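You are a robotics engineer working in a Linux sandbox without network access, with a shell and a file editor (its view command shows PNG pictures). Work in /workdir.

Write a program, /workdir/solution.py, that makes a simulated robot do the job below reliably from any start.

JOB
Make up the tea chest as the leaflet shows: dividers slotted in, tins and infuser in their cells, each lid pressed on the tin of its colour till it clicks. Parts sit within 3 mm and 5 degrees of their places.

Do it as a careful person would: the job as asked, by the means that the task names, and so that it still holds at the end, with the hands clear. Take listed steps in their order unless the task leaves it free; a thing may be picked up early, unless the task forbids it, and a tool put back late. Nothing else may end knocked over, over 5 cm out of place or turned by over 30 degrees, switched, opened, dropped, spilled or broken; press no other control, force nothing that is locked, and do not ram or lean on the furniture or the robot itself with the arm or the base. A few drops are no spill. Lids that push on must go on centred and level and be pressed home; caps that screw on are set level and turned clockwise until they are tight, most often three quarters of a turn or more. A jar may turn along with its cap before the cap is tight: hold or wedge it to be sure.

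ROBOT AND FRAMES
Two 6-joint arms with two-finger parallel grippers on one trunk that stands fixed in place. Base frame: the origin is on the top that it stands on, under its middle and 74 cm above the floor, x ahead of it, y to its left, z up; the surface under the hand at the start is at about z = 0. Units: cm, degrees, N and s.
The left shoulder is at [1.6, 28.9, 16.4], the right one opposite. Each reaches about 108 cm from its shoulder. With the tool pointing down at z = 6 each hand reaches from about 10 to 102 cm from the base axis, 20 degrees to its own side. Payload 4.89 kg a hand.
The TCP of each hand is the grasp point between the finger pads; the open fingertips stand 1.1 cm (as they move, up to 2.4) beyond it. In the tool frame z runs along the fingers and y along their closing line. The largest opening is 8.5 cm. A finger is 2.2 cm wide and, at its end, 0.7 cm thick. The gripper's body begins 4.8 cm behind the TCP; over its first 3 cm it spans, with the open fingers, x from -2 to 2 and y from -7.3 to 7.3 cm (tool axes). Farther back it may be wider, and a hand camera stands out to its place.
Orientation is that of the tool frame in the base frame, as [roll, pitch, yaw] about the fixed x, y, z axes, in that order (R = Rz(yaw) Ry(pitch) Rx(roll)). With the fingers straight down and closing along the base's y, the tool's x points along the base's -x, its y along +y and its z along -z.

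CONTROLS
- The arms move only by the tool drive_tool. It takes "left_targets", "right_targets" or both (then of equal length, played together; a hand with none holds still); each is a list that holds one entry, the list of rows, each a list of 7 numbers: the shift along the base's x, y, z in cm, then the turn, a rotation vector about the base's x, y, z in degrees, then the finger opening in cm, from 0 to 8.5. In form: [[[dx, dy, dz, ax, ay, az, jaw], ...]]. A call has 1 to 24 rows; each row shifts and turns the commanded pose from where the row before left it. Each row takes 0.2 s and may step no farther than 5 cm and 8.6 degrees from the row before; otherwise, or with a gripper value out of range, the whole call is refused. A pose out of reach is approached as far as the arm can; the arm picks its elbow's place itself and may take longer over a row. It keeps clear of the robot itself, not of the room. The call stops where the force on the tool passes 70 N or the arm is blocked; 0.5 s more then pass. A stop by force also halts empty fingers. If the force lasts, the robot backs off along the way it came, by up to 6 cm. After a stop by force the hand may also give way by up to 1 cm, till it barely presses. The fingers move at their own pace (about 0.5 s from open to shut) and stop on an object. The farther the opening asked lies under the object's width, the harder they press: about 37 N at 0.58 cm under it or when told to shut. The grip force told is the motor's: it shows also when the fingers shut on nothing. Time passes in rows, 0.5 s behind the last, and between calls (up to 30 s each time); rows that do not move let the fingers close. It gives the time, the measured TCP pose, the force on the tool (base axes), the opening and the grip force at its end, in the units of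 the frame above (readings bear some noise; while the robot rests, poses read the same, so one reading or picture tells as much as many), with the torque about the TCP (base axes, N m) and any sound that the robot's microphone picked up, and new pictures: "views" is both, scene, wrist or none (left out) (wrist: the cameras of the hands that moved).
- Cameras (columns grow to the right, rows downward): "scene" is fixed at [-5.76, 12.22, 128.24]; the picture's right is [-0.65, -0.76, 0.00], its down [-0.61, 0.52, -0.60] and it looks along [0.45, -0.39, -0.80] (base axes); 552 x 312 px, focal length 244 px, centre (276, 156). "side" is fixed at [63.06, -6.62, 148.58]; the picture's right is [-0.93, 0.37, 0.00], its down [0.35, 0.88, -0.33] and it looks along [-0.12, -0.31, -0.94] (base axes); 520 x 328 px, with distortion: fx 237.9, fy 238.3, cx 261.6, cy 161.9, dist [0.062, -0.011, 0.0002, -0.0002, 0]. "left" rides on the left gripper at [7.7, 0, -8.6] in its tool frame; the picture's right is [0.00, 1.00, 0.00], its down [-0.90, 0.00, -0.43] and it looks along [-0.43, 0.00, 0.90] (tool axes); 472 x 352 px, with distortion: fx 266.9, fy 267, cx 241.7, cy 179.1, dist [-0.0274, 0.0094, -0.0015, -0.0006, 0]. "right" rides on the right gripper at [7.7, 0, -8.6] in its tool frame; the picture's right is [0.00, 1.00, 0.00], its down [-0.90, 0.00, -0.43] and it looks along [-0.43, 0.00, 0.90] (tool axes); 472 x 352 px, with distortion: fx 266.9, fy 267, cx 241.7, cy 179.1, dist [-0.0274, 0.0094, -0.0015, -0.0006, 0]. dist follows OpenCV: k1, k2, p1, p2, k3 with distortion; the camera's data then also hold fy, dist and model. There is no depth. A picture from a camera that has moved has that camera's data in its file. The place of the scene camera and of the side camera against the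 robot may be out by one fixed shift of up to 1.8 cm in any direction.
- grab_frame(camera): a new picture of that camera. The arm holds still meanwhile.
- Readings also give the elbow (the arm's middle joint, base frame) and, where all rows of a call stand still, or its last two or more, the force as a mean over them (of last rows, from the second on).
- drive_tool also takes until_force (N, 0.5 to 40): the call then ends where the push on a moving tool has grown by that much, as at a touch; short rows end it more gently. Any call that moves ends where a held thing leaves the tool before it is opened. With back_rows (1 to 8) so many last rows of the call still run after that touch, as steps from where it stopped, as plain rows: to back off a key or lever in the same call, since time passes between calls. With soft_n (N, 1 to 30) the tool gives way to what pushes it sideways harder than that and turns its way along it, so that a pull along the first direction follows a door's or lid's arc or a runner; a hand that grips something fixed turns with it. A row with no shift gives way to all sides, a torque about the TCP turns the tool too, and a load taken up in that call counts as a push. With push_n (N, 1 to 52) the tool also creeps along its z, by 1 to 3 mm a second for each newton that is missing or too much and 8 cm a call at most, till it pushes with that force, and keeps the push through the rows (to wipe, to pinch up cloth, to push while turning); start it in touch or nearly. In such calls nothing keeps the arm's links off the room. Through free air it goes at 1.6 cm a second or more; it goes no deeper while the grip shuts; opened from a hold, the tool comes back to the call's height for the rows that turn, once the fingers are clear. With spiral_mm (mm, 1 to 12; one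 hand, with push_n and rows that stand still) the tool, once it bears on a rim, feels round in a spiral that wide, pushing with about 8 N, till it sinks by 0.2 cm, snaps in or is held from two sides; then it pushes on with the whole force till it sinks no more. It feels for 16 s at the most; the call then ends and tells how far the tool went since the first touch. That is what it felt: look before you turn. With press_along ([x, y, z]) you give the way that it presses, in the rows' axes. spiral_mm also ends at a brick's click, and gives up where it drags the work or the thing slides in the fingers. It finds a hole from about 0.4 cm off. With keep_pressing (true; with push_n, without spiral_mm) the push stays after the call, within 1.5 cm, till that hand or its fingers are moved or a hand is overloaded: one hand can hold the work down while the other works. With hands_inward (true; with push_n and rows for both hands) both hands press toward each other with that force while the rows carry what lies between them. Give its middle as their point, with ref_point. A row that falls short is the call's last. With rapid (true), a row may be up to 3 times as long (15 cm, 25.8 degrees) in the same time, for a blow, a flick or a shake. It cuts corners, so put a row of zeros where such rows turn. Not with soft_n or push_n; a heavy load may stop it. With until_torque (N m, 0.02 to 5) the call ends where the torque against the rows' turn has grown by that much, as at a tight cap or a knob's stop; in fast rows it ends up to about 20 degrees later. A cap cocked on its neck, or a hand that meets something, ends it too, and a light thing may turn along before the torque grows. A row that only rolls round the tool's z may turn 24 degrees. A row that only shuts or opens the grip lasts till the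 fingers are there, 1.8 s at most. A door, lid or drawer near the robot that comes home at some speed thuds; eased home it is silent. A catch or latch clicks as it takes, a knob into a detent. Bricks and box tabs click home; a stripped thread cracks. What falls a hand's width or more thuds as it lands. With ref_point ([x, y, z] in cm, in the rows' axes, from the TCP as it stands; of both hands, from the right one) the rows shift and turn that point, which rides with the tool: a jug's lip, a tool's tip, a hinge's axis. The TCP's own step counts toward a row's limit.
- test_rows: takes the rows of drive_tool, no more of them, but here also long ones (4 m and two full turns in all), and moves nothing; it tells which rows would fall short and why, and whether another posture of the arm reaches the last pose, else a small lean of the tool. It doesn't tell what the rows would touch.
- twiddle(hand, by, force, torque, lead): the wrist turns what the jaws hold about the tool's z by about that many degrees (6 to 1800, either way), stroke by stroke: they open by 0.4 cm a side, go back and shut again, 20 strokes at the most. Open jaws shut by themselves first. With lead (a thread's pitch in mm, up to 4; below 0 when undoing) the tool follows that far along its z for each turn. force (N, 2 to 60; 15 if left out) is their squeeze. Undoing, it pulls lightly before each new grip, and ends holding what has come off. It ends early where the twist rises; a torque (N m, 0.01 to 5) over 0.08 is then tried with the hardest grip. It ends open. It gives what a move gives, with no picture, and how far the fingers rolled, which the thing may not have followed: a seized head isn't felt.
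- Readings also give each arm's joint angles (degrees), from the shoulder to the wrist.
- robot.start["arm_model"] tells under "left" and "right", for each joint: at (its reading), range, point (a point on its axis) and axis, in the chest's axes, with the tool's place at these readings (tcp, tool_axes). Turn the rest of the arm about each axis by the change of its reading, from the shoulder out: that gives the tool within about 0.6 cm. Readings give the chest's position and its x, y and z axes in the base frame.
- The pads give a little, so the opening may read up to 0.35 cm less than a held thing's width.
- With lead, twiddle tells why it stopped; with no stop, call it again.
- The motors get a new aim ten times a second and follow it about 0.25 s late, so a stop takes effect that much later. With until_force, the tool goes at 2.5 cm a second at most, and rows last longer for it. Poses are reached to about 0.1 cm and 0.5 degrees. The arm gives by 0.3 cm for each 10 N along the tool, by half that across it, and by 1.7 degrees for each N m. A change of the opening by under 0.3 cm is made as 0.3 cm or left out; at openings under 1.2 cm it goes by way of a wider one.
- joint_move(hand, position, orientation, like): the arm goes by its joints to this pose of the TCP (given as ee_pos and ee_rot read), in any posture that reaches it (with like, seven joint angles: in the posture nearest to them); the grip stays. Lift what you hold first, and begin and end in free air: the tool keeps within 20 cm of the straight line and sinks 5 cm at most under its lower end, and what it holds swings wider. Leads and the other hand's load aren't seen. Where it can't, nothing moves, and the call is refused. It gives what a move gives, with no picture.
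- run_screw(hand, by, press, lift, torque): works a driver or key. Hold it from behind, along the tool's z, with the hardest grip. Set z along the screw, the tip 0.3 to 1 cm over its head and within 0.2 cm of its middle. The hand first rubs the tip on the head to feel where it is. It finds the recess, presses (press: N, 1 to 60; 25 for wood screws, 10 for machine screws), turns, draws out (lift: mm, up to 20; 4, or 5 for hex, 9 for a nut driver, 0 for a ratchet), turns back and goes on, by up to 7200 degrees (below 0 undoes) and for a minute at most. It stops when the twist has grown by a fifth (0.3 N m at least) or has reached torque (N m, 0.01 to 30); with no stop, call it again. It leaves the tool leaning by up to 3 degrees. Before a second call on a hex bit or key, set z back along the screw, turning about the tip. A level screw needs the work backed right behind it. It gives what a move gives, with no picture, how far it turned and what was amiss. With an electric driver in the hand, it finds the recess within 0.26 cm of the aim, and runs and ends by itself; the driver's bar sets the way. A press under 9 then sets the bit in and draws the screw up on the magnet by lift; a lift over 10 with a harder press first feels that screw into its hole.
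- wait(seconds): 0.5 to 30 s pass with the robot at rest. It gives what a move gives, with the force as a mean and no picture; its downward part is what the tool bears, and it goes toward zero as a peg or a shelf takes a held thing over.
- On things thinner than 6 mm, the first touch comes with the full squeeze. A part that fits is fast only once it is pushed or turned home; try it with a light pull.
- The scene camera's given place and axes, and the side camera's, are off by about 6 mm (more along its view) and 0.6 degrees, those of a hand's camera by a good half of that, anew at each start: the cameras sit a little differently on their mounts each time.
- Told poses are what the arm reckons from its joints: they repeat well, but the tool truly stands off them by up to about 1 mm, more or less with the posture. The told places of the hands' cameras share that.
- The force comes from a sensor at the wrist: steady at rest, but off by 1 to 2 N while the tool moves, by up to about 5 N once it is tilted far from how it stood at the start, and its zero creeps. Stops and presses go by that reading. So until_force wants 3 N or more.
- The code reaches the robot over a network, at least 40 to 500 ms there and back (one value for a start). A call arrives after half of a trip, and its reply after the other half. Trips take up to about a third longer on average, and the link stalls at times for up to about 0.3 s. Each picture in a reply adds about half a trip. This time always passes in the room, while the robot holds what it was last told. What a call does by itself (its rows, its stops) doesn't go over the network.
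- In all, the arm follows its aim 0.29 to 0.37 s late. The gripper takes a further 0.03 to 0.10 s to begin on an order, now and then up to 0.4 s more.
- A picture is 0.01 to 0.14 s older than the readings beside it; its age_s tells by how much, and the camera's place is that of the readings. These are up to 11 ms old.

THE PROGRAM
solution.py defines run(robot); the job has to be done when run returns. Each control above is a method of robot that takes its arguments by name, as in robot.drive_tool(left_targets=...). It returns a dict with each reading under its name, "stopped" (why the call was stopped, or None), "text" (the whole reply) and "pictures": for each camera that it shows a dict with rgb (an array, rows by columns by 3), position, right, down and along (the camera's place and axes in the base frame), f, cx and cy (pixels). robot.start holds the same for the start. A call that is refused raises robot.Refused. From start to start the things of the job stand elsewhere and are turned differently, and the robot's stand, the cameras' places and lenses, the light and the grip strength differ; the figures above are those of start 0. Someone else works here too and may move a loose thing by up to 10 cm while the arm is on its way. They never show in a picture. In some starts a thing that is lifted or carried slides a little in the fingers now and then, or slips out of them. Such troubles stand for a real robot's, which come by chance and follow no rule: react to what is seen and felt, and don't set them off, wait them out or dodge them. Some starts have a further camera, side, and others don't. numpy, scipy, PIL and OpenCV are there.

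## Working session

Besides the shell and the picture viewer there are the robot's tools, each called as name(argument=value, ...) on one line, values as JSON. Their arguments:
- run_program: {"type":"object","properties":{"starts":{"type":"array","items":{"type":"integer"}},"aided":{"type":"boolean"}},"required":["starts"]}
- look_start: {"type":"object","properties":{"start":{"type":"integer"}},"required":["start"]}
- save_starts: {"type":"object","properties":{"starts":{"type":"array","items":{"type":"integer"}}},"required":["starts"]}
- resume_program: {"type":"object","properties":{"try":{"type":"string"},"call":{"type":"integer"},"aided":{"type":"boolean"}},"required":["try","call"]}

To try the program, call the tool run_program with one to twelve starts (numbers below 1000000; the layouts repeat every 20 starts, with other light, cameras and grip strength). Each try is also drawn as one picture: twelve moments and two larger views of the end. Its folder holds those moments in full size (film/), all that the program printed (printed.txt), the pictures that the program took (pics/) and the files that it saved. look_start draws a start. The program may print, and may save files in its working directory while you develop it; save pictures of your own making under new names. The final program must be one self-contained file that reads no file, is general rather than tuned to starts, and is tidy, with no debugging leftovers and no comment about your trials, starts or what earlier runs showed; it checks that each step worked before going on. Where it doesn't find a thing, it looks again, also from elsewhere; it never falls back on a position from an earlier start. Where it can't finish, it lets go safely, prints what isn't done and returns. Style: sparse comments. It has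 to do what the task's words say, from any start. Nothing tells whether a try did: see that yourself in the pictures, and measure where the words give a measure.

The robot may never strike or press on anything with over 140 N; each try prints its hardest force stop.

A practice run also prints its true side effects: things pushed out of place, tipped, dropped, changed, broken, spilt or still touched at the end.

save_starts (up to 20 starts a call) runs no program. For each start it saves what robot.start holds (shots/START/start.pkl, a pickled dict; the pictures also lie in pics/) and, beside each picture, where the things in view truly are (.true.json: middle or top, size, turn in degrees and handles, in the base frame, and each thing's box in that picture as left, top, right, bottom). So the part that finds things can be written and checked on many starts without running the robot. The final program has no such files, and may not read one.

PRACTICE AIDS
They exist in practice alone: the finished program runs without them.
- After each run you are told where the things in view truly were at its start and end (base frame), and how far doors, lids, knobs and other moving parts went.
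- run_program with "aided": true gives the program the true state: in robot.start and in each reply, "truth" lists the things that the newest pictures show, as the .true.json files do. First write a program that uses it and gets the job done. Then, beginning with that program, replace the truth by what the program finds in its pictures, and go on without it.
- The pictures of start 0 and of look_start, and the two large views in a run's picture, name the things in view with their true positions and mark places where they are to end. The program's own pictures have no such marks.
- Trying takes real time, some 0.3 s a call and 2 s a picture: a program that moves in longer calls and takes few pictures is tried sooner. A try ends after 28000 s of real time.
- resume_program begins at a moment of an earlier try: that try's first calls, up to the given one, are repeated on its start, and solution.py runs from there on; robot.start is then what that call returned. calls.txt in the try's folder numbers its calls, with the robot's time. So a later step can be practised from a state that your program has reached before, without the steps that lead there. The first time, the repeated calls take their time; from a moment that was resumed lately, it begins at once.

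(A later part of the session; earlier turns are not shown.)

```bash
cd /workdir; mkdir -p src; cat > src/a_motion.py <<'E'
import math

import cv2
import numpy as np
from scipy.spatial.transform import Rotation

DOWN = np.diag([-1.0, 1.0, -1.0, 1.0])


def pose(x=0.0, y=0.0, z=0.0, yaw=0.0, pitch=0.0, roll=0.0):
    T = np.eye(4)
    T[:3, :3] = Rotation.from_euler('xyz', [roll, pitch, yaw], degrees=True).as_matrix()
    T[:3, 3] = x, y, z
    return T


def unpose(T):
    roll, pitch, yaw = Rotation.from_matrix(T[:3, :3]).as_euler('xyz', degrees=True)
    return np.array([*T[:3, 3], yaw, pitch, roll])


def inv(T):
    return np.linalg.inv(T)


def apply(T, points):
    return np.asarray(points, float) @ T[:3, :3].T + T[:3, 3]


def twist(v):
    T = np.eye(4)
    T[:3, :3] = Rotation.from_rotvec(v[3:], degrees=True).as_matrix()
    T[:3, 3] = v[:3]
    return T


def gap(A, B):
    """Shift and turn, in the base axes, that take pose A to pose B."""
    turn = Rotation.from_matrix(B[:3, :3] @ A[:3, :3].T).as_rotvec(degrees=True)
    return np.r_[B[:3, 3] - A[:3, 3], turn]


def moved(T, step):
    out = twist(np.r_[0, 0, 0, step[3:]]) @ T if len(step) == 6 else T.copy()
    out[:3, 3] = T[:3, 3] + step[:3]
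    return out


def raised(T, dz):
    return moved(T, (0, 0, dz))


def at_height(T, z):
    return raised(T, z - T[2, 3])


def wrap(angle, period=360.0):
    return (angle + period / 2) % period - period / 2


def norm(v):
    return np.linalg.norm(v, axis=-1)


def unit(v):
    return v / np.maximum(norm(v), 1e-9)[..., None]
E
cat > collect.py <<'E'
exec(open('src/a_motion.py').read()) if False else None
E
cat src/a_motion.py > solution.py; cat >> solution.py <<'E'
import pickle
class Arm:
    def __init__(s, robot, name):
        s.robot, s.name, s.jaw = robot, name, 8.5
        s.side = 1 if name == 'left' else -1
        s.base = np.array(robot.start['arm_model'][name]['point'][0][:2])
        s.read(robot.start); s.aim = s.tool.copy()
    def read(s, d):
        roll, pitch, yaw = d[s.name + '_ee_rot']
        s.tool = pose(*d[s.name + '_ee_pos'], yaw, pitch, roll)
    def heading(s, p):
        d = p[:2] - s.base
        return math.degrees(math.atan2(d[1], d[0]) + s.side * math.asin(min(1, 13.4 / norm(d))))
    def coords(s, T):
        c = unpose(T @ DOWN); h = s.heading(c)
        c[3] = h + wrap(c[3] - h)
        return c
    def rows(s, a, b, step=3.5, turn=7.5):
        a, b = s.coords(a), s.coords(b)
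        n = max(1, math.ceil(norm((b - a)[:3]) / step), math.ceil(np.abs((b - a)[3:]).sum() / turn))
        way = [pose(*(a + (b - a) * i / n)) for i in range(n + 1)]
        return [[*map(float, gap(p, q)), s.jaw] for p, q in zip(way, way[1:])]
    def move(s, T, **k):
        rows = s.rows(s.aim, T) + [[0.] * 6 + [s.jaw]] * 3
        for i in range(0, len(rows), 24):
            d = s.robot.drive_tool(**{s.name + '_targets': [rows[i:i + 24]]}, **(k if i + 24 >= len(rows) else {}))
        s.read(d); s.aim = T
        e = gap(T, s.tool)
        if norm(e[:3]) > .5 or norm(e[3:]) > 2:
            print('SHORT', s.name, unpose(T @ DOWN).round(1), e.round(1), d['text'][:300]); s.aim = s.tool.copy()
        return d
    def look(s, target, dist, yaw=0, lean=-25):
        T = pose(0, 0, 0, yaw, lean) @ DOWN
        T[:3, 3] = np.array(target) - apply(T, np.array([7.7, 0, -8.6]) + dist * np.array([-.43, 0, .903]))
        d = s.move(T, views='wrist')
        return dict(arm=s.name, tool=s.tool, jaw=d[s.name + '_gripper_width'], pic=d['pictures'][s.name], truth=d['truth'])
    def test(s, *Ts):
        rows, a = [], s.aim
        for T in Ts:
            rows += s.rows(a, T, 100, 60); a = T
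        return s.robot.test_rows(**{s.name + '_targets': [rows]})['text']

def run(robot):
    L, R = Arm(robot, 'left'), Arm(robot, 'right')
    out = []
    for A in (L, R):
        A.move(at_height(A.aim, max(35, A.aim[2, 3])))
        A.move(pose(38, 42 * A.side, 33) @ DOWN)
    for A, ys in ((L, (28, 8, -8)), (R, (-38, -20, -4))):
        for y in ys:
            out.append(dict(A.look([32, y, 0], 44, 0), tag='survey'))
        A.move(pose(38, 45 * A.side, 30) @ DOWN)
    T = {}
    for o in out:
        for t in o['truth']: T[t['name']] = t
    c = T['wooden tea chest']['centre']
    for A in (L, R):
        h = A.heading(np.array(c))
        for yaw, lean, dist in ((-130, 0, 26), (-65, -25, 24), (0, 10, 26), (65, -25, 24), (130, 0, 26)):
            out.append(dict(A.look([c[0], c[1], 4], dist, h + yaw, lean), tag='chest'))
        if A is L:
            for n, yaw, lean, jaw in (('green tea tin', 0, 0, 7), ('yellow tea tin', -90, 0, 5.3), ('blue tea tin', 0, -22, 4.1), ('tea infuser', 0, -10, 2)):
                A.jaw = jaw
                out.append(dict(A.look(np.array(T[n]['centre']) + [0, 0, 3], 19, yaw, lean), tag=n))
        else:
            for n, yaw, lean, jaw in (('short divider', 90, 0, 3), ('short divider', 0, -20, 0.5), ('green tin lid', 0, 0, 5.5), ('purple tin lid', 0, -25, 6.5)):
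                A.jaw = jaw
                out.append(dict(A.look(T[n]['centre'], 19, yaw, lean), tag=n))
        A.move(raised(A.aim, 8))
        A.move(pose(38, 45 * A.side, 28) @ DOWN)
    pickle.dump(out, open('views.pkl', 'wb'))
    if abs(c[0] - 36.3) < .05:
        print(R.test(pose(36, -40, 10) @ DOWN))
        for xy, z in (((20.8, -44.2), 4.4), ((20.5, -37.5), 4.4), ((20.2, -36.6), 4.4), ((26, -42.3), 4.4), ((21, -23.3), 4.4), ((15, -28), 4.4), ((14, -20), 4.4), ((22, -47), 4.4), ((27, -47), 4.4)):
            for yaw in (-90, -60, -30, 0, 30, 60, 90):
                res = []
                for lean in (0, -10, -20, -25, -30, -35, -40):
                    G = pose(*xy, z, yaw, lean) @ DOWN
                    t = R.test(pose(38, -40, 20, yaw, lean) @ DOWN, raised(G, 8), G)
                    if 'short' not in t: res.append(lean); break
                print('MAP', xy, yaw, res)
E
```

```text
(no output)
```

run_program(starts=[0,1,4,5,9,15], aided=true)

```text
start 0: the program ran to its end; ended at 178 s after 382 calls; force stops 0; side effects: none; picture: runs/005_start0/film.png
truly, at the start (base frame, cm): wooden tea chest middle [36.3, -8.1, 2.4], turned 0.0 degrees; long divider middle [43.6, -39.7, 2.8], turned -106.0 degrees; short divider middle [33.1, -36.6, 2.8], turned -106.0 degrees; short divider middle [38.3, -38.1, 2.8], turned -106.0 degrees; red tea tin middle [23.9, 10.6, 5.8], turned -85.0 degrees; blue tea tin middle [32.0, 21.3, 5.8], turned -85.0 degrees; green tea tin middle [41.8, 12.1, 5.8], turned -85.0 degrees; yellow tea tin middle [32.8, 11.3, 5.8], turned -85.0 degrees; purple tea tin middle [23.0, 20.6, 5.8], turned -85.0 degrees; tea infuser middle [41.0, 22.1, 5.5], turned -85.0 degrees; red tin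 lid middle [26.0, -42.3, 2.8], turned -106.0 degrees; blue tin lid middle [23.4, -29.7, 2.8], turned -106.0 degrees; green tin lid middle [30.2, -27.9, 2.8], turned -106.0 degrees; yellow tin lid middle [21.3, -37.0, 2.8], turned -106.0 degrees; purple tin lid middle [28.1, -35.1, 2.8], turned -106.0 degrees; tea chest leaflet middle [64.6, -1.5, 13.3], turned -92.0 degrees
truly, at the end (base frame, cm): wooden tea chest middle [36.3, -8.1, 2.4], turned 0.0 degrees; long divider middle [43.6, -39.7, 2.8], turned -106.0 degrees; short divider middle [33.1, -36.6, 2.8], turned -106.0 degrees; short divider middle [38.3, -38.1, 2.8], turned -106.0 degrees; red tea tin middle [23.9, 10.6, 5.8], turned -85.0 degrees; blue tea tin middle [32.0, 21.3, 5.8], turned -85.0 degrees; green tea tin middle [41.8, 12.1, 5.8], turned -85.0 degrees; yellow tea tin middle [32.8, 11.3, 5.8], turned -85.0 degrees; purple tea tin middle [23.0, 20.6, 5.8], turned -85.0 degrees; tea infuser middle [41.0, 22.1, 5.5], turned -85.0 degrees; red tin lid middle [26.0, -42.3, 2.8], turned -106.0 degrees; blue tin lid middle [23.4, -29.7, 2.8], turned -106.0 degrees; green tin lid middle [30.2, -27.9, 2.8], turned -106.0 degrees; yellow tin lid middle [21.3, -37.0, 2.8], turned -106.0 degrees; purple tin lid middle [28.1, -35.1, 2.8], turned -106.0 degrees; divider board middle [33.1, -36.6, 1.0], turned -106.0 degrees

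left_ee_pos: [38.03, 44.9, 29.99]
left_ee_rot: [-179.9, 0.0, 179.8]
left_wrist_force: [-0.4, -0.2, 0.2]
left_moment: [0.02, -0.03, -0.01]
left_gripper_width: 8.52
left_grasp_force: 0.0
left_joint angles: [-29.9, -28.0, 0.0, 117.6, 89.5, 89.9, -30.1]
left_elbow: [-10.91, 31.5, 53.88]
righ
SHORT right [  8.7 -20.   23.5   0.  -25.    0. ] [ 19.7 -20.6   6.4   0.1  16.9   0. ] clock: 24.0
left_ee_pos: [38.03, 44.9, 29.98]
left_ee_rot: [-179.9, -0.1, 179.8]
left_wrist_force: [-0.6, -0.1, 0.2]
left_moment: [0.02, -0.06, -0.01]
left_gripper_width: 8.52
left_grasp_force: 0.1
left_joint angles: [-29.9, -28.0, 0.0, 117.6, 89.5, 89.9, -30.1]
left_elbow: [-10.91, 31.5, 53.88]
rig
SHORT right [ 24.1 -35.1  10.4   0.  -25.    0. ] [ 3.5  4.2  0.6 -0.1 14.8 -0.1] clock: 108.5
left_ee_pos: [37.84, 44.85, 28.09]
left_ee_rot: [-179.9, 0.1, 179.8]
left_wrist_force: [-0.2, 0.1, -0.3]
left_moment: [-0.01, -0.01, -0.02]
left_gripper_width: 2.04
left_grasp_force: 0.0
left_joint angles: [-30.0, -28.3, 0.0, 120.6, 92.3, 89.9, -30.1]
left_elbow: [-11.09, 31.28, 53.8]
r
every row is in reach
MAP (20.8, -44.2) -90 []
MAP (20.8, -44.2) -60 []
MAP (20.8, -44.2) -30 []
MAP (20.8, -44.2) 0 []
MAP (20.8, -44.2) 30 []
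MAP (20.8, -44.2) 60 []
MAP (20.8, -44.2) 90 []
MAP (20.5, -37.5) -90 []
MAP (20.5, -37.5) -60 []
MAP (20.5, -37.5) -30 []
MAP (20.5, -37.5) 0 []
MAP (20.5, -37.5) 30 []
MAP (20.5, -37.5) 60 []
MAP (20.5, -37.5) 90 []
MAP (20.2, -36.6) -90 [-40]
MAP (20.2, -36.6) -60 []
MAP (20.2, -36.6) -30 []
MAP (20.2, -36.6) 0 []
MAP (20.2, -36.6) 30 []
MAP (20.2, -36.6) 60 []
MAP (20.2, -36.6) 90 []
MAP (26, -42.3) -90 []
MAP (26, -42.3) -60 []
MAP (26, -42.3) -30 []
MAP (26, -42.3) 0 []
MAP (26, -42.3) 30 []
MAP (26, -42.3) 60 []
MAP (26, -42.3) 90 []
MAP (21, -23.3) -90 [0]
MAP (21, -23.3) -60 [0]
MAP (21, -23.3) -30 [0]
MAP (21, -23.3) 0 [0]
MAP (21, -23.3) 30 [0]
MAP (21, -23.3) 60 [0]
MAP (21, -23.3) 90 [0]
MAP (15, -28) -90 [-20]
MAP (15, -28) -60 [-30]
MAP (15, -28) -30 []
MAP (15, -28) 0 []
MAP (15, -28) 30 []
MAP (15, -28) 60 []
MAP (15, -28) 90 []
MAP (14, -20) -90 [0]
MAP (14, -20) -60 [0]
MAP (14, -20) -30 [0]
MAP (14, -20) 0 [0]
MAP (14, -20) 30 [0]
MAP (14, -20) 60 [0]
MAP (14, -20) 90 [0]
MAP (22, -47) -90 []
MAP (22, -47) -60 []
MAP (22, -47) -30 []
MAP (22, -47) 0 []
MAP (22, -47) 30 []
MAP (22, -47) 60 []
MAP (22, -47) 90 []
MAP (27, -47) -90 []
MAP (27, -47) -60 []
MAP (27, -47) -30 []
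MAP (27, -47) 0 []
MAP (27, -47) 30 []
MAP (27, -47) 60 []
MAP (27, -47) 90 [-10]

start 1: the program ran to its end; ended at 110 s after 35 calls; force stops 0; side effects: none; picture: runs/005_start1/film.png
truly, at the start (base frame, cm): wooden tea chest middle [32.5, -13.4, 2.4], turned 17.0 degrees; long divider middle [42.7, -38.6, 2.8], turned -85.0 degrees; short divider middle [31.7, -39.5, 2.8], turned -85.0 degrees; short divider middle [37.2, -39.0, 2.8], turned -85.0 degrees; red tea tin middle [23.2, 11.0, 5.8], turned -109.0 degrees; blue tea tin middle [34.9, 17.5, 5.8], turned -109.0 degrees; green tea tin middle [40.2, 5.2, 5.8], turned -109.0 degrees; yellow tea tin middle [31.7, 8.1, 5.8], turned -109.0 degrees; purple tea tin middle [26.4, 20.4, 5.8], turned -109.0 degrees; tea infuser middle [43.4, 14.7, 5.5], turned -109.0 degrees; red tin lid middle [27.1, -47.4, 2.8], turned -85.0 degrees; blue tin lid middle [20.2, -36.6, 2.8], turned -85.0 degrees; green tin lid middle [25.9, -32.4, 2.8], turned -85.0 degrees; yellow tin lid middle [20.8, -44.2, 2.8], turned -85.0 degrees; purple tin lid middle [26.5, -39.9, 2.8], turned -85.0 degrees; divider board middle [31.7, -39.5, 1.0], turned -85.0 degrees
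truly, at the end (base frame, cm): wooden tea chest middle [32.5, -13.4, 2.4], turned 17.0 degrees; long divider middle [42.7, -38.6, 2.8], turned -85.0 degrees; short divider middle [31.7, -39.5, 2.8], turned -85.0 degrees; short divider middle [37.2, -39.0, 2.8], turned -85.0 degrees; red tea tin middle [23.2, 11.0, 5.8], turned -109.0 degrees; blue tea tin middle [34.9, 17.5, 5.8], turned -109.0 degrees; green tea tin middle [40.2, 5.2, 5.8], turned -109.0 degrees; yellow tea tin middle [31.7, 8.1, 5.8], turned -109.0 degrees; purple tea tin middle [26.4, 20.4, 5.8], turned -109.0 degrees; tea infuser middle [43.4, 14.7, 5.5], turned -109.0 degrees; red tin lid middle [27.1, -47.4, 2.8], turned -85.0 degrees; blue tin lid middle [20.2, -36.6, 2.8], turned -85.0 degrees; green tin lid middle [25.9, -32.4, 2.8], turned -85.0 degrees; yellow tin lid middle [20.8, -44.2, 2.8], turned -85.0 degrees; purple tin lid middle [26.5, -39.9, 2.8], turned -85.0 degrees; divider board middle [31.7, -39.5, 1.0], turned -85.0 degrees
 0.3]
left_moment: [-0.02, 0.2, -0.01]
left_gripper_width: 8.53
left_grasp_force: 0.1
left_joint angles: [-38.1, -66.3, 0.0, 130.5, 73.6, 82.8, -37.5]
left_elbow: [-24.18, 17.4, 33.5]
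left ha
SHORT left [  8.7  -8.   23.5   0.  -25.    0. ] [ 0.  11.3 -0.   0.  -0.   0.1] clock: 16.2
left_ee_pos: [8.68, 3.26, 23.43]
left_ee_rot: [180.0, 25.0, -179.9]
left_wrist_force: [1.8, -1.7, -0.1]
left_moment: [0.19, 0.26, 0.07]
left_gripper_width: 8.53
left_grasp_force: 0.0
left_joint angles: [81.2, -13.3, 0.0, 122.8, 113.4, 114.7, 80.4]
left_elbow: [3.79, 51.52, 57.8]
left han
SHORT right [  8.7 -38.   23.5   0.  -25.    0. ] [19.8 -2.7  6.4 -0.1 16.8  0.2] clock: 22.4
left_ee_pos: [37.91, 44.97, 30.0]
left_ee_rot: [-179.8, 0.1, 179.7]
left_wrist_force: [0.3, -0.7, 0.2]
left_moment: [0.09, 0.04, -0.01]
left_gripper_width: 8.53
left_grasp_force: 0.0
left_joint angles: [-30.2, -28.3, 0.0, 117.7, 89.4, 89.8, -30.5]
left_elbow: [-11.1, 31.28, 53.8]
right_e
SHORT right [  8.7 -20.   23.5   0.  -25.    0. ] [ 19.7 -20.6   6.4  -0.1  16.9   0.2] clock: 23.6
left_ee_pos: [37.91, 44.97, 30.0]
left_ee_rot: [-179.8, 0.1, 179.7]
left_wrist_force: [0.3, -0.4, 0.0]
left_moment: [0.05, 0.06, -0.01]
left_gripper_width: 8.53
left_grasp_force: 0.1
left_joint angles: [-30.2, -28.3, 0.0, 117.7, 89.4, 89.8, -30.5]
left_elbow: [-11.1, 31.28, 53.8]
right_e
SHORT left [ 31.8 -16.8  18.9  78.2   0.    0. ] [ -6.6   1.5  -3.7  18.2 -17.1 -60.4] clock: 53.8
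left_ee_pos: [25.22, -15.35, 15.16]
left_ee_rot: [-179.7, 23.8, -163.1]
left_wrist_force: [2.2, -1.4, -0.1]
left_moment: [0.16, 0.3, 0.08]
left_gripper_width: 8.53
left_grasp_force: 0.0
left_joint angles: [68.0, 21.0, 0.0, 98.3, 121.8, 113.6, 84.3]
left_elbow: [11.1, 27.6, 56.11]
left ha
SHORT right [ 33.8 -39.   10.7   0.  -20.    0. ] [ 0.1 -0.   0.2  0.1  0.8  3.9] clock: 101.8
left_ee_pos: [37.96, 45.09, 28.05]
left_ee_rot: [179.9, -0.3, -179.9]
left_wrist_force: [-0.4, -0.6, -0.2]
left_moment: [0.09, -0.07, 0.0]
left_gripper_width: 2.03
left_grasp_force: 0.0
left_joint angles: [-30.0, -27.9, 0.0, 120.3, 92.3, 90.2, -29.9]
left_elbow: [-10.8, 31.48, 54.01]
ri
SHORT right [ 22.5 -39.9  10.4   0.  -25.    0. ] [ 3.   7.4  1.  -0.1 24.5 -0. ] clock: 105.3
left_ee_pos: [37.96, 45.09, 28.05]
left_ee_rot: [179.9, -0.3, -179.9]
left_wrist_force: [-0.3, -0.2, -0.4]
left_moment: [0.04, -0.06, 0.01]
left_gripper_width: 2.03
left_grasp_force: 0.0
left_joint angles: [-30.0, -27.9, 0.0, 120.3, 92.3, 90.2, -29.9]
left_elbow: [-10.9, 31.51, 54.01]
r

start 4: the program ran to its end; ended at 107 s after 35 calls; force stops 0; side effects: none; picture: runs/005_start4/film.png
truly, at the start (base frame, cm): wooden tea chest middle [31.6, 0.2, 2.4], turned -86.0 degrees; long divider middle [43.3, -24.6, 2.8], turned -93.0 degrees; short divider middle [32.3, -24.1, 2.8], turned -93.0 degrees; short divider middle [37.8, -24.3, 2.8], turned -93.0 degrees; red tea tin middle [24.2, 25.4, 5.8], turned -96.0 degrees; blue tea tin middle [34.2, 34.4, 5.8], turned -96.0 degrees; green tea tin middle [42.1, 23.5, 5.8], turned -96.0 degrees; yellow tea tin middle [33.2, 24.4, 5.8], turned -96.0 degrees; purple tea tin middle [25.3, 35.3, 5.8], turned -96.0 degrees; tea infuser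 middle [43.2, 33.4, 5.5], turned -96.0 degrees; red tin lid middle [26.8, -31.4, 2.8], turned -93.0 degrees; blue tin lid middle [21.3, -19.8, 2.8], turned -93.0 degrees; green tin lid middle [27.4, -16.4, 2.8], turned -93.0 degrees; yellow tin lid middle [20.9, -27.4, 2.8], turned -93.0 degrees; purple tin lid middle [27.1, -23.9, 2.8], turned -93.0 degrees; tea chest leaflet middle [62.6, -12.0, 13.3], turned -103.0 degrees
truly, at the end (base frame, cm): wooden tea chest middle [31.6, 0.2, 2.4], turned -86.0 degrees; long divider middle [43.3, -24.6, 2.8], turned -93.0 degrees; short divider middle [32.3, -24.1, 2.8], turned -93.0 degrees; short divider middle [37.8, -24.3, 2.8], turned -93.0 degrees; red tea tin middle [24.2, 25.4, 5.8], turned -96.0 degrees; blue tea tin middle [34.2, 34.4, 5.8], turned -96.0 degrees; green tea tin middle [42.1, 23.5, 5.8], turned -96.0 degrees; yellow tea tin middle [33.2, 24.4, 5.8], turned -96.0 degrees; tea infuser middle [43.2, 33.4, 5.5], turned -96.0 degrees; red tin lid middle [26.8, -31.4, 2.8], turned -93.0 degrees; blue tin lid middle [21.3, -19.8, 2.8], turned -93.0 degrees; green tin lid middle [27.4, -16.4, 2.8], turned -93.0 degrees; yellow tin lid middle [20.9, -27.4, 2.8], turned -93.0 degrees; purple tin lid middle [27.1, -23.9, 2.8], turned -93.0 degrees; tea tin board middle [33.7, 29.4, 1.0], turned -96.0 degrees; divider board middle [32.3, -24.1, 1.0], turned -93.0 degrees
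SHORT left [  8.7  28.   23.5   0.  -25.    0. ] [15.4  7.3  5.   0.  13.2 -0.1] clock: 10.5
left_ee_pos: [24.07, 35.32, 28.44]
left_ee_rot: [-180.0, 11.8, 179.9]
left_wrist_force: [0.2, 0.6, -1.3]
left_moment: [-0.08, 0.01, -0.06]
left_gripper_width: 8.53
left_grasp_force: 0.0
left_joint angles: [-38.7, -66.6, 0.0, 130.5, 73.2, 82.6, -38.2]
left_elbow: [-24.0, 17.1, 33.32]
left
SHORT left [  8.7  -8.   23.5   0.  -25.    0. ] [ 0.  11.3 -0.  -0.  -0.3 -0.1] clock: 15.0
left_ee_pos: [8.71, 3.27, 23.46]
left_ee_rot: [-180.0, 25.3, 179.9]
left_wrist_force: [-0.1, 0.9, -2.5]
left_moment: [-0.12, -0.12, -0.14]
left_gripper_width: 8.53
left_grasp_force: 0.0
left_joint angles: [81.3, -13.3, 0.0, 122.8, 113.7, 114.9, 80.3]
left_elbow: [3.8, 51.57, 57.79]
left 
SHORT right [  8.7 -38.   23.5   0.  -25.    0. ] [19.8 -2.7  6.4  0.1 17.   0.1] clock: 20.8
left_ee_pos: [37.97, 44.92, 30.0]
left_ee_rot: [179.9, -0.2, -179.9]
left_wrist_force: [-0.5, 0.1, 0.2]
left_moment: [-0.03, -0.07, 0.0]
left_gripper_width: 8.53
left_grasp_force: 0.1
left_joint angles: [-29.7, -28.0, 0.0, 117.5, 89.4, 90.2, -29.6]
left_elbow: [-11.0, 31.5, 53.9]
right_e
SHORT right [  8.7 -20.   23.5   0.  -25.    0. ] [ 19.7 -20.7   6.4   0.1  16.9   0.1] clock: 21.7
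left_ee_pos: [37.96, 44.92, 29.99]
left_ee_rot: [179.9, -0.2, -179.9]
left_wrist_force: [-0.4, 0.2, 0.1]
left_moment: [-0.04, -0.06, -0.01]
left_gripper_width: 8.53
left_grasp_force: 0.0
left_joint angles: [-29.7, -28.0, 0.0, 117.5, 89.4, 90.2, -29.6]
left_elbow: [-11.0, 31.5, 53.9]
righ
SHORT right [ 23.1 -23.9  10.4   0.  -25.    0. ] [ 0.8  1.4  0.1 -0.1  4.9 -0.3] clock: 102.0
left_ee_pos: [37.84, 44.71, 28.23]
left_ee_rot: [-179.9, -0.1, 180.0]
left_wrist_force: [0.0, -0.1, 0.2]
left_moment: [0.03, 0.02, -0.01]
left_gripper_width: 2.05
left_grasp_force: 0.1
left_joint angles: [-29.7, -28.3, 0.0, 120.3, 91.9, 90.0, -29.7]
left_elbow: [-11.2, 31.4, 53.79]
righ

start 5: the program ran to its end; ended at 131 s after 35 calls; force stops 0; side effects: none; picture: runs/005_start5/film.png
truly, at the start (base frame, cm): wooden tea chest middle [32.2, -7.0, 2.4], turned 110.0 degrees; long divider middle [43.0, -37.7, 2.8], turned -100.0 degrees; short divider middle [32.2, -35.8, 2.8], turned -100.0 degrees; short divider middle [37.6, -36.7, 2.8], turned -100.0 degrees; red tea tin middle [25.8, 15.8, 5.8], turned -74.0 degrees; blue tea tin middle [31.7, 27.9, 5.8], turned -74.0 degrees; green tea tin middle [43.1, 20.8, 5.8], turned -74.0 degrees; yellow tea tin middle [34.5, 18.3, 5.8], turned -74.0 degrees; purple tea tin middle [23.0, 25.4, 5.8], turned -74.0 degrees; tea infuser middle [40.3, 30.4, 5.5], turned -74.0 degrees; red tin lid middle [25.8, -42.2, 2.8], turned -100.0 degrees; blue tin lid middle [21.8, -30.1, 2.8], turned -100.0 degrees; green tin lid middle [28.4, -27.5, 2.8], turned -100.0 degrees; yellow tin lid middle [20.5, -37.5, 2.8], turned -100.0 degrees; purple tin lid middle [27.1, -34.8, 2.8], turned -100.0 degrees; tea chest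 leaflet middle [66.3, -8.8, 13.3], turned -92.0 degrees
truly, at the end (base frame, cm): wooden tea chest middle [32.2, -7.0, 2.4], turned 110.0 degrees; long divider middle [43.0, -37.7, 2.8], turned -100.0 degrees; short divider middle [32.2, -35.8, 2.8], turned -100.0 degrees; short divider middle [37.6, -36.7, 2.8], turned -100.0 degrees; red tea tin middle [25.8, 15.8, 5.8], turned -74.0 degrees; blue tea tin middle [31.7, 27.9, 5.8], turned -74.0 degrees; green tea tin middle [43.1, 20.8, 5.8], turned -74.0 degrees; yellow tea tin middle [34.5, 18.3, 5.8], turned -74.0 degrees; purple tea tin middle [23.0, 25.4, 5.8], turned -74.0 degrees; tea infuser middle [40.3, 30.4, 5.5], turned -74.0 degrees; red tin lid middle [25.8, -42.2, 2.8], turned -100.0 degrees; blue tin lid middle [21.8, -30.1, 2.8], turned -100.0 degrees; green tin lid middle [28.4, -27.5, 2.8], turned -100.0 degrees; yellow tin lid middle [20.5, -37.5, 2.8], turned -100.0 degrees; purple tin lid middle [27.1, -34.8, 2.8], turned -100.0 degrees; divider board middle [32.2, -35.8, 1.0], turned -100.0 degrees
SHORT left [  8.7  28.   23.5   0.  -25.    0. ] [15.5  7.4  5.   0.2 12.8 -0. ] clock: 13.4
left_ee_pos: [24.14, 35.38, 28.47]
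left_ee_rot: [179.8, 12.2, 179.9]
left_wrist_force: [-0.2, 0.1, 1.0]
left_moment: [-0.01, 0.03, 0.01]
left_gripper_width: 8.51
left_grasp_force: 0.1
left_joint angles: [-38.9, -66.9, 0.0, 130.6, 73.4, 82.5, -38.3]
left_elbow: [-24.0, 16.9, 33.12]
left h
SHORT left [  8.7  -8.   23.5   0.  -25.    0. ] [-0.  11.2 -0.   0.1  0.4  0.1] clock: 19.4
left_ee_pos: [8.63, 3.17, 23.45]
left_ee_rot: [179.9, 24.6, -179.9]
left_wrist_force: [-0.6, 0.0, 1.0]
left_moment: [0.01, 0.0, -0.01]
left_gripper_width: 8.51
left_grasp_force: 0.1
left_joint angles: [81.1, -13.2, 0.0, 122.5, 113.2, 114.3, 80.4]
left_elbow: [3.82, 51.49, 57.81]
left han
SHORT right [  8.7 -38.   23.5   0.  -25.    0. ] [19.8 -2.7  6.4  0.2 17.   0.2] clock: 26.7
left_ee_pos: [37.98, 45.08, 30.06]
left_ee_rot: [-179.8, 0.0, 179.9]
left_wrist_force: [-0.5, -0.2, 0.3]
left_moment: [0.01, -0.06, 0.0]
left_gripper_width: 8.51
left_grasp_force: 0.1
left_joint angles: [-30.3, -28.1, 0.0, 117.6, 89.4, 89.8, -30.4]
left_elbow: [-10.91, 31.31, 53.89]
righ
SHORT right [  8.7 -20.   23.5   0.  -25.    0. ] [ 19.7 -20.6   6.3   0.2  17.1   0.2] clock: 28.3
left_ee_pos: [37.98, 45.08, 30.06]
left_ee_rot: [-179.8, 0.0, 179.9]
left_wrist_force: [-0.2, -0.4, 0.1]
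left_moment: [0.04, -0.02, 0.0]
left_gripper_width: 8.51
left_grasp_force: 0.0
left_joint angles: [-30.3, -28.1, 0.0, 117.6, 89.4, 89.8, -30.4]
left_elbow: [-10.91, 31.31, 53.89]
righ
SHORT right [ 34.2 -36.7  10.7   0.  -20.    0. ] [ 0.1  0.2  0.1 -0.   0.2  2.4] clock: 120.2
left_ee_pos: [37.81, 45.14, 28.09]
left_ee_rot: [-179.7, 0.0, 179.9]
left_wrist_force: [0.0, -0.4, 0.4]
left_mean force: [-0.02, -0.35, 0.26]
left_moment: [0.06, -0.01, -0.01]
left_gripper_width: 2.03
left_grasp_force: 0.0
left_joint angles: [-30.7, -28.3, 0.0, 120.5, 92.1, 89.7, -30.8]
SHORT right [ 23.1 -34.8  10.4   0.  -25.    0. ] [ 3.2  4.9  0.7  0.  16.7 -0.1] clock: 125.0
left_ee_pos: [37.81, 45.14, 28.09]
left_ee_rot: [-179.7, 0.0, 179.9]
left_wrist_force: [-0.2, -0.3, 0.6]
left_moment: [0.04, -0.03, -0.01]
left_gripper_width: 2.03
left_grasp_force: 0.1
left_joint angles: [-30.6, -28.3, 0.0, 120.5, 92.1, 89.7, -30.8]
left_elbow: [-10.99, 31.09, 53.78]
r

start 9: the program ran to its end; ended at 104 s after 35 calls; force stops 0; side effects: none; picture: runs/005_start9/film.png
truly, at the start (base frame, cm): wooden tea chest middle [38.3, 1.0, 2.4], turned 110.0 degrees; long divider middle [43.2, -28.8, 2.8], turned -92.0 degrees; short divider middle [32.2, -28.5, 2.8], turned -92.0 degrees; short divider middle [37.7, -28.6, 2.8], turned -92.0 degrees; red tea tin middle [24.6, 22.3, 5.8], turned -78.0 degrees; blue tea tin middle [31.3, 34.0, 5.8], turned -78.0 degrees; green tea tin middle [42.2, 26.2, 5.8], turned -78.0 degrees; yellow tea tin middle [33.4, 24.2, 5.8], turned -78.0 degrees; purple tea tin middle [22.5, 32.1, 5.8], turned -78.0 degrees; tea infuser middle [40.1, 35.9, 5.5], turned -78.0 degrees; red tin lid middle [26.8, -35.8, 2.8], turned -92.0 degrees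; blue tin lid middle [21.2, -24.3, 2.8], turned -92.0 degrees; green tin lid middle [27.3, -20.8, 2.8], turned -92.0 degrees; yellow tin lid middle [20.9, -31.9, 2.8], turned -92.0 degrees; purple tin lid middle [27.0, -28.3, 2.8], turned -92.0 degrees; tea chest leaflet middle [63.5, -10.2, 13.3], turned -80.0 degrees
truly, at the end (base frame, cm): wooden tea chest middle [38.3, 1.0, 2.4], turned 110.0 degrees; long divider middle [43.2, -28.8, 2.8], turned -92.0 degrees; short divider middle [32.2, -28.5, 2.8], turned -92.0 degrees; short divider middle [37.7, -28.6, 2.8], turned -92.0 degrees; red tea tin middle [24.6, 22.3, 5.8], turned -78.0 degrees; blue tea tin middle [31.3, 34.0, 5.8], turned -78.0 degrees; green tea tin middle [42.2, 26.2, 5.8], turned -78.0 degrees; yellow tea tin middle [33.4, 24.2, 5.8], turned -78.0 degrees; purple tea tin middle [22.5, 32.1, 5.8], turned -78.0 degrees; tea infuser middle [40.1, 35.9, 5.5], turned -78.0 degrees; red tin lid middle [26.8, -35.8, 2.8], turned -92.0 degrees; blue tin lid middle [21.2, -24.3, 2.8], turned -92.0 degrees; green tin lid middle [27.3, -20.8, 2.8], turned -92.0 degrees; yellow tin lid middle [20.9, -31.9, 2.8], turned -92.0 degrees; purple tin lid middle [27.0, -28.3, 2.8], turned -92.0 degrees; tea tin board middle [32.3, 29.1, 1.0], turned -78.0 degrees
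SHORT left [  8.7  28.   23.5   0.  -25.    0. ] [15.3  7.4  5.   0.3 12.8 -0. ] clock: 10.6
left_ee_pos: [24.02, 35.38, 28.45]
left_ee_rot: [179.7, 12.2, 179.9]
left_wrist_force: [0.0, -1.1, -0.5]
left_moment: [0.17, 0.01, 0.06]
left_gripper_width: 8.53
left_grasp_force: 0.1
left_joint angles: [-39.1, -67.1, 0.0, 130.6, 73.1, 82.6, -38.5]
left_elbow: [-23.89, 16.71, 32.91]
left
SHORT left [  8.7  -8.   23.5   0.  -25.    0. ] [ 0.1 11.1 -0.  -0.1  0.2 -0. ] clock: 15.0
left_ee_pos: [8.8, 3.14, 23.46]
left_ee_rot: [-179.9, 24.8, 180.0]
left_wrist_force: [-0.1, -0.3, -0.6]
left_moment: [0.03, -0.04, 0.06]
left_gripper_width: 8.53
left_grasp_force: 0.0
left_joint angles: [80.9, -13.3, 0.0, 122.7, 113.7, 114.4, 80.0]
left_elbow: [3.79, 51.52, 57.8]
left ha
SHORT right [  8.7 -38.   23.5   0.  -25.    0. ] [19.8 -2.7  6.4  0.  16.8  0. ] clock: 20.7
left_ee_pos: [38.03, 45.07, 30.07]
left_ee_rot: [-179.9, 0.0, 179.9]
left_wrist_force: [-0.1, 0.3, -0.2]
left_moment: [-0.04, -0.03, 0.01]
left_gripper_width: 8.53
left_grasp_force: 0.0
left_joint angles: [-30.2, -28.0, 0.0, 117.5, 89.5, 89.9, -30.3]
left_elbow: [-10.89, 31.4, 53.91]
rig
SHORT right [  8.7 -20.   23.5   0.  -25.    0. ] [ 19.7 -20.5   6.4   0.   16.8   0. ] clock: 21.6
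left_ee_pos: [38.02, 45.06, 30.07]
left_ee_rot: [-179.9, 0.0, 179.9]
left_wrist_force: [0.0, 0.1, -0.1]
left_moment: [0.0, -0.01, 0.01]
left_gripper_width: 8.53
left_grasp_force: 0.1
left_joint angles: [-30.2, -28.0, 0.0, 117.5, 89.5, 89.9, -30.3]
left_elbow: [-10.89, 31.4, 53.91]
right_
SHORT left [ 27.7  34.   16.6   0.  -22.    0. ] [  1.   -1.2   0.3  -0.1   2.9 -11.6] clock: 63.0
left_ee_pos: [28.63, 32.76, 16.82]
left_ee_rot: [-179.6, 19.1, 168.5]
left_wrist_force: [0.1, -0.8, -0.4]
left_moment: [0.11, -0.01, 0.08]
left_gripper_width: 4.12
left_grasp_force: 0.1
left_joint angles: [-26.6, -65.7, 0.0, 151.0, 100.2, 78.1, -36.6]
left_elbow: [-28.29, 24.02, 33.9]
le
SHORT right [ 23.  -28.3  10.4   0.  -25.    0. ] [1.5 2.5 0.4 0.2 8.6 0.1] clock: 99.6
left_ee_pos: [37.98, 45.02, 27.98]
left_ee_rot: [179.8, 0.0, 179.8]
left_wrist_force: [0.3, 0.3, -0.1]
left_moment: [-0.04, 0.04, 0.01]
left_gripper_width: 2.04
left_grasp_force: 0.3
left_joint angles: [-29.9, -28.0, 0.0, 120.6, 92.6, 90.2, -30.1]
left_elbow: [-10.99, 31.5, 53.92]
right_

start 15: the program ran to its end; ended at 107 s after 35 calls; force stops 0; side effects: none; picture: runs/005_start15/film.png
truly, at the start (base frame, cm): wooden tea chest middle [27.0, -0.5, 2.4], turned -18.0 degrees; long divider middle [37.9, -24.6, 2.8], turned -82.0 degrees; short divider middle [27.0, -26.1, 2.8], turned -82.0 degrees; short divider middle [32.5, -25.3, 2.8], turned -82.0 degrees; red tea tin middle [18.3, 23.4, 5.8], turned -101.0 degrees; blue tea tin middle [29.1, 31.5, 5.8], turned -101.0 degrees; green tea tin middle [36.0, 20.0, 5.8], turned -101.0 degrees; yellow tea tin middle [27.2, 21.7, 5.8], turned -101.0 degrees; purple tea tin middle [20.2, 33.3, 5.8], turned -101.0 degrees; tea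 infuser middle [37.9, 29.8, 5.5], turned -101.0 degrees; red tin lid middle [22.9, -34.3, 2.8], turned -82.0 degrees; blue tin lid middle [15.4, -23.9, 2.8], turned -82.0 degrees; green tin lid middle [20.8, -19.4, 2.8], turned -82.0 degrees; yellow tin lid middle [16.5, -31.4, 2.8], turned -82.0 degrees; purple tin lid middle [21.9, -26.8, 2.8], turned -82.0 degrees; tea chest leaflet middle [55.8, 1.3, 13.3], turned -90.0 degrees
truly, at the end (base frame, cm): wooden tea chest middle [27.0, -0.5, 2.4], turned -18.0 degrees; long divider middle [37.9, -24.6, 2.8], turned -82.0 degrees; short divider middle [27.0, -26.1, 2.8], turned -82.0 degrees; short divider middle [32.5, -25.3, 2.8], turned -82.0 degrees; red tea tin middle [18.3, 23.4, 5.8], turned -101.0 degrees; blue tea tin middle [29.1, 31.5, 5.8], turned -101.0 degrees; green tea tin middle [36.0, 20.0, 5.8], turned -101.0 degrees; yellow tea tin middle [27.2, 21.7, 5.8], turned -101.0 degrees; tea infuser middle [37.9, 29.8, 5.5], turned -101.0 degrees; red tin lid middle [22.9, -34.3, 2.8], turned -82.0 degrees; blue tin lid middle [15.4, -23.9, 2.8], turned -82.0 degrees; green tin lid middle [20.8, -19.4, 2.8], turned -82.0 degrees; yellow tin lid middle [16.5, -31.4, 2.8], turned -82.0 degrees; purple tin lid middle [21.9, -26.8, 2.8], turned -82.0 degrees; tea tin board middle [28.1, 26.6, 1.0], turned -101.0 degrees; divider board middle [27.0, -26.1, 1.0], turned -82.0 degrees
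SHORT left [  8.7  28.   23.5   0.  -25.    0. ] [15.4  7.4  5.   0.3 13.1 -0. ] clock: 10.9
left_ee_pos: [24.1, 35.37, 28.43]
left_ee_rot: [179.7, 11.9, 179.9]
left_wrist_force: [0.5, 1.0, -0.1]
left_moment: [-0.15, 0.06, -0.03]
left_gripper_width: 8.51
left_grasp_force: 0.2
left_joint angles: [-38.3, -66.6, 0.0, 130.6, 73.6, 82.8, -37.8]
left_elbow: [-24.2, 17.32, 33.31]
left 
SHORT left [  8.7  -8.   23.5   0.  -25.    0. ] [-0.  11.1 -0.  -0.2  0.3  0.1] clock: 15.4
left_ee_pos: [8.66, 3.14, 23.44]
left_ee_rot: [-179.8, 24.7, -179.8]
left_wrist_force: [0.5, 2.3, -0.6]
left_moment: [-0.26, 0.06, -0.11]
left_gripper_width: 8.51
left_grasp_force: 0.0
left_joint angles: [81.1, -13.3, 0.0, 122.8, 113.7, 114.4, 80.4]
left_elbow: [3.81, 51.5, 57.81]
left h
SHORT right [  8.7 -38.   23.5   0.  -25.    0. ] [19.9 -2.7  6.5 -0.2 16.9 -0.2] clock: 21.3
left_ee_pos: [38.06, 45.03, 30.04]
left_ee_rot: [-179.9, 0.3, 179.8]
left_wrist_force: [-0.3, -0.2, 0.1]
left_moment: [0.01, -0.04, -0.02]
left_gripper_width: 8.51
left_grasp_force: 0.0
left_joint angles: [-30.1, -28.1, 0.0, 117.7, 89.8, 89.8, -30.4]
left_elbow: [-11.0, 31.28, 53.89]
rig
SHORT right [  8.7 -20.   23.5   0.  -25.    0. ] [ 19.8 -20.6   6.4  -0.2  17.   -0.1] clock: 22.2
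left_ee_pos: [38.07, 45.03, 30.03]
left_ee_rot: [-179.9, 0.3, 179.8]
left_wrist_force: [-0.1, 0.3, -0.2]
left_moment: [-0.05, -0.01, -0.03]
left_gripper_width: 8.51
left_grasp_force: 0.1
left_joint angles: [-30.1, -28.1, 0.0, 117.7, 89.8, 89.8, -30.4]
left_elbow: [-11.0, 31.28, 53.89]
ri
SHORT left [ 25.5  31.5  16.6   0.  -22.    0. ] [  0.5  -2.2   0.4   0.7   5.1 -20.7] clock: 64.3
left_ee_pos: [25.95, 29.26, 16.91]
left_ee_rot: [-179.8, 16.9, 159.4]
left_wrist_force: [0.3, 1.1, -0.7]
left_moment: [-0.15, -0.01, -0.02]
left_gripper_width: 4.11
left_grasp_force: 0.1
left_joint angles: [-15.5, -65.3, 0.0, 150.1, 98.6, 80.0, -35.0]
left_elbow: [-30.99, 31.01, 34.19]
l
SHORT right [ 17.9 -26.8  10.4   0.  -25.    0. ] [ 1.3  3.2  0.4  0.4 10.8  0. ] clock: 102.3
left_ee_pos: [38.01, 45.04, 27.95]
left_ee_rot: [-179.8, 0.3, 179.8]
left_wrist_force: [0.0, -0.1, -0.1]
left_moment: [-0.01, -0.02, -0.01]
left_gripper_width: 2.05
left_grasp_force: 0.0
left_joint angles: [-30.3, -28.2, 0.0, 120.7, 92.7, 89.7, -30.4]
left_elbow: [-10.99, 31.31, 53.9]
r
```

```bash
cd /workdir; python3 - <<'E'
s=open('solution.py').read()
s=s.replace('lean=-25','lean=25').replace('(-65, -25, 24), (0, 10, 26), (65, -25, 24)','(-65, 25, 24), (0, -10, 26), (65, 25, 24)').replace('(-130, 0, 26)','(-125, 0, 26)').replace('(130, 0, 26)','(125, 0, 26)')
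s=s.replace("0, -22, 4.1","0, 22, 4.1").replace("0, -10, 2)","0, 10, 2)").replace("0, -20, 0.5","0, 20, 0.5").replace("0, -25, 6.5","0, 25, 6.5")
s=s.replace("(0, -10, -20, -25, -30, -35, -40)","(0, 10, 15, 20, 25, 30, 35, 40)")
s=s.replace("import pickle\n","import pickle\nLOG=open('log.txt','w')\ndef print(*a): LOG.write(' '.join(map(str,a))+'\\n'); LOG.flush()\n").replace("d['text'][:300]","d['text'][-200:].replace('\\n',' ')")
s=s.replace("((21, -23.3), 4.4), ((15, -28), 4.4), ((14, -20), 4.4)","((16.5, -31.4), 4.4), ((15.4, -23.9), 4.4), ((21.8, -30.1), 4.4)")
s=s.replace("for yaw in (-90, -60, -30, 0, 30, 60, 90):","for yaw in (-60, -30, 0, 30, 60, 90, 120):")
s=s.replace("t = R.test(pose(38, -40, 20, yaw, lean) @ DOWN, raised(G, 8), G)","t = R.test(pose(38, -40, 20, yaw, lean) @ DOWN, pose(38, -30, 14, yaw, lean) @ DOWN, raised(G, 8), G)")
s+='''
        L.move(pose(38, 30, 28) @ DOWN); R.move(pose(15, -85, 30, -90) @ DOWN)
        for xy in ((20.8, -44.2), (20.5, -37.5), (22, -47), (27, -47), (16.5, -31.4)):
            for yaw in (-180, -135, -90, -45, 0):
                G = pose(*xy, 4.4, yaw, 0) @ DOWN
                print('LEFT', xy, yaw, L.test(pose(38, -20, 20, yaw) @ DOWN, raised(G, 8), G)[:120])
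'''
open('solution.py','w').write(s)
E
```

```text
(no output)
```

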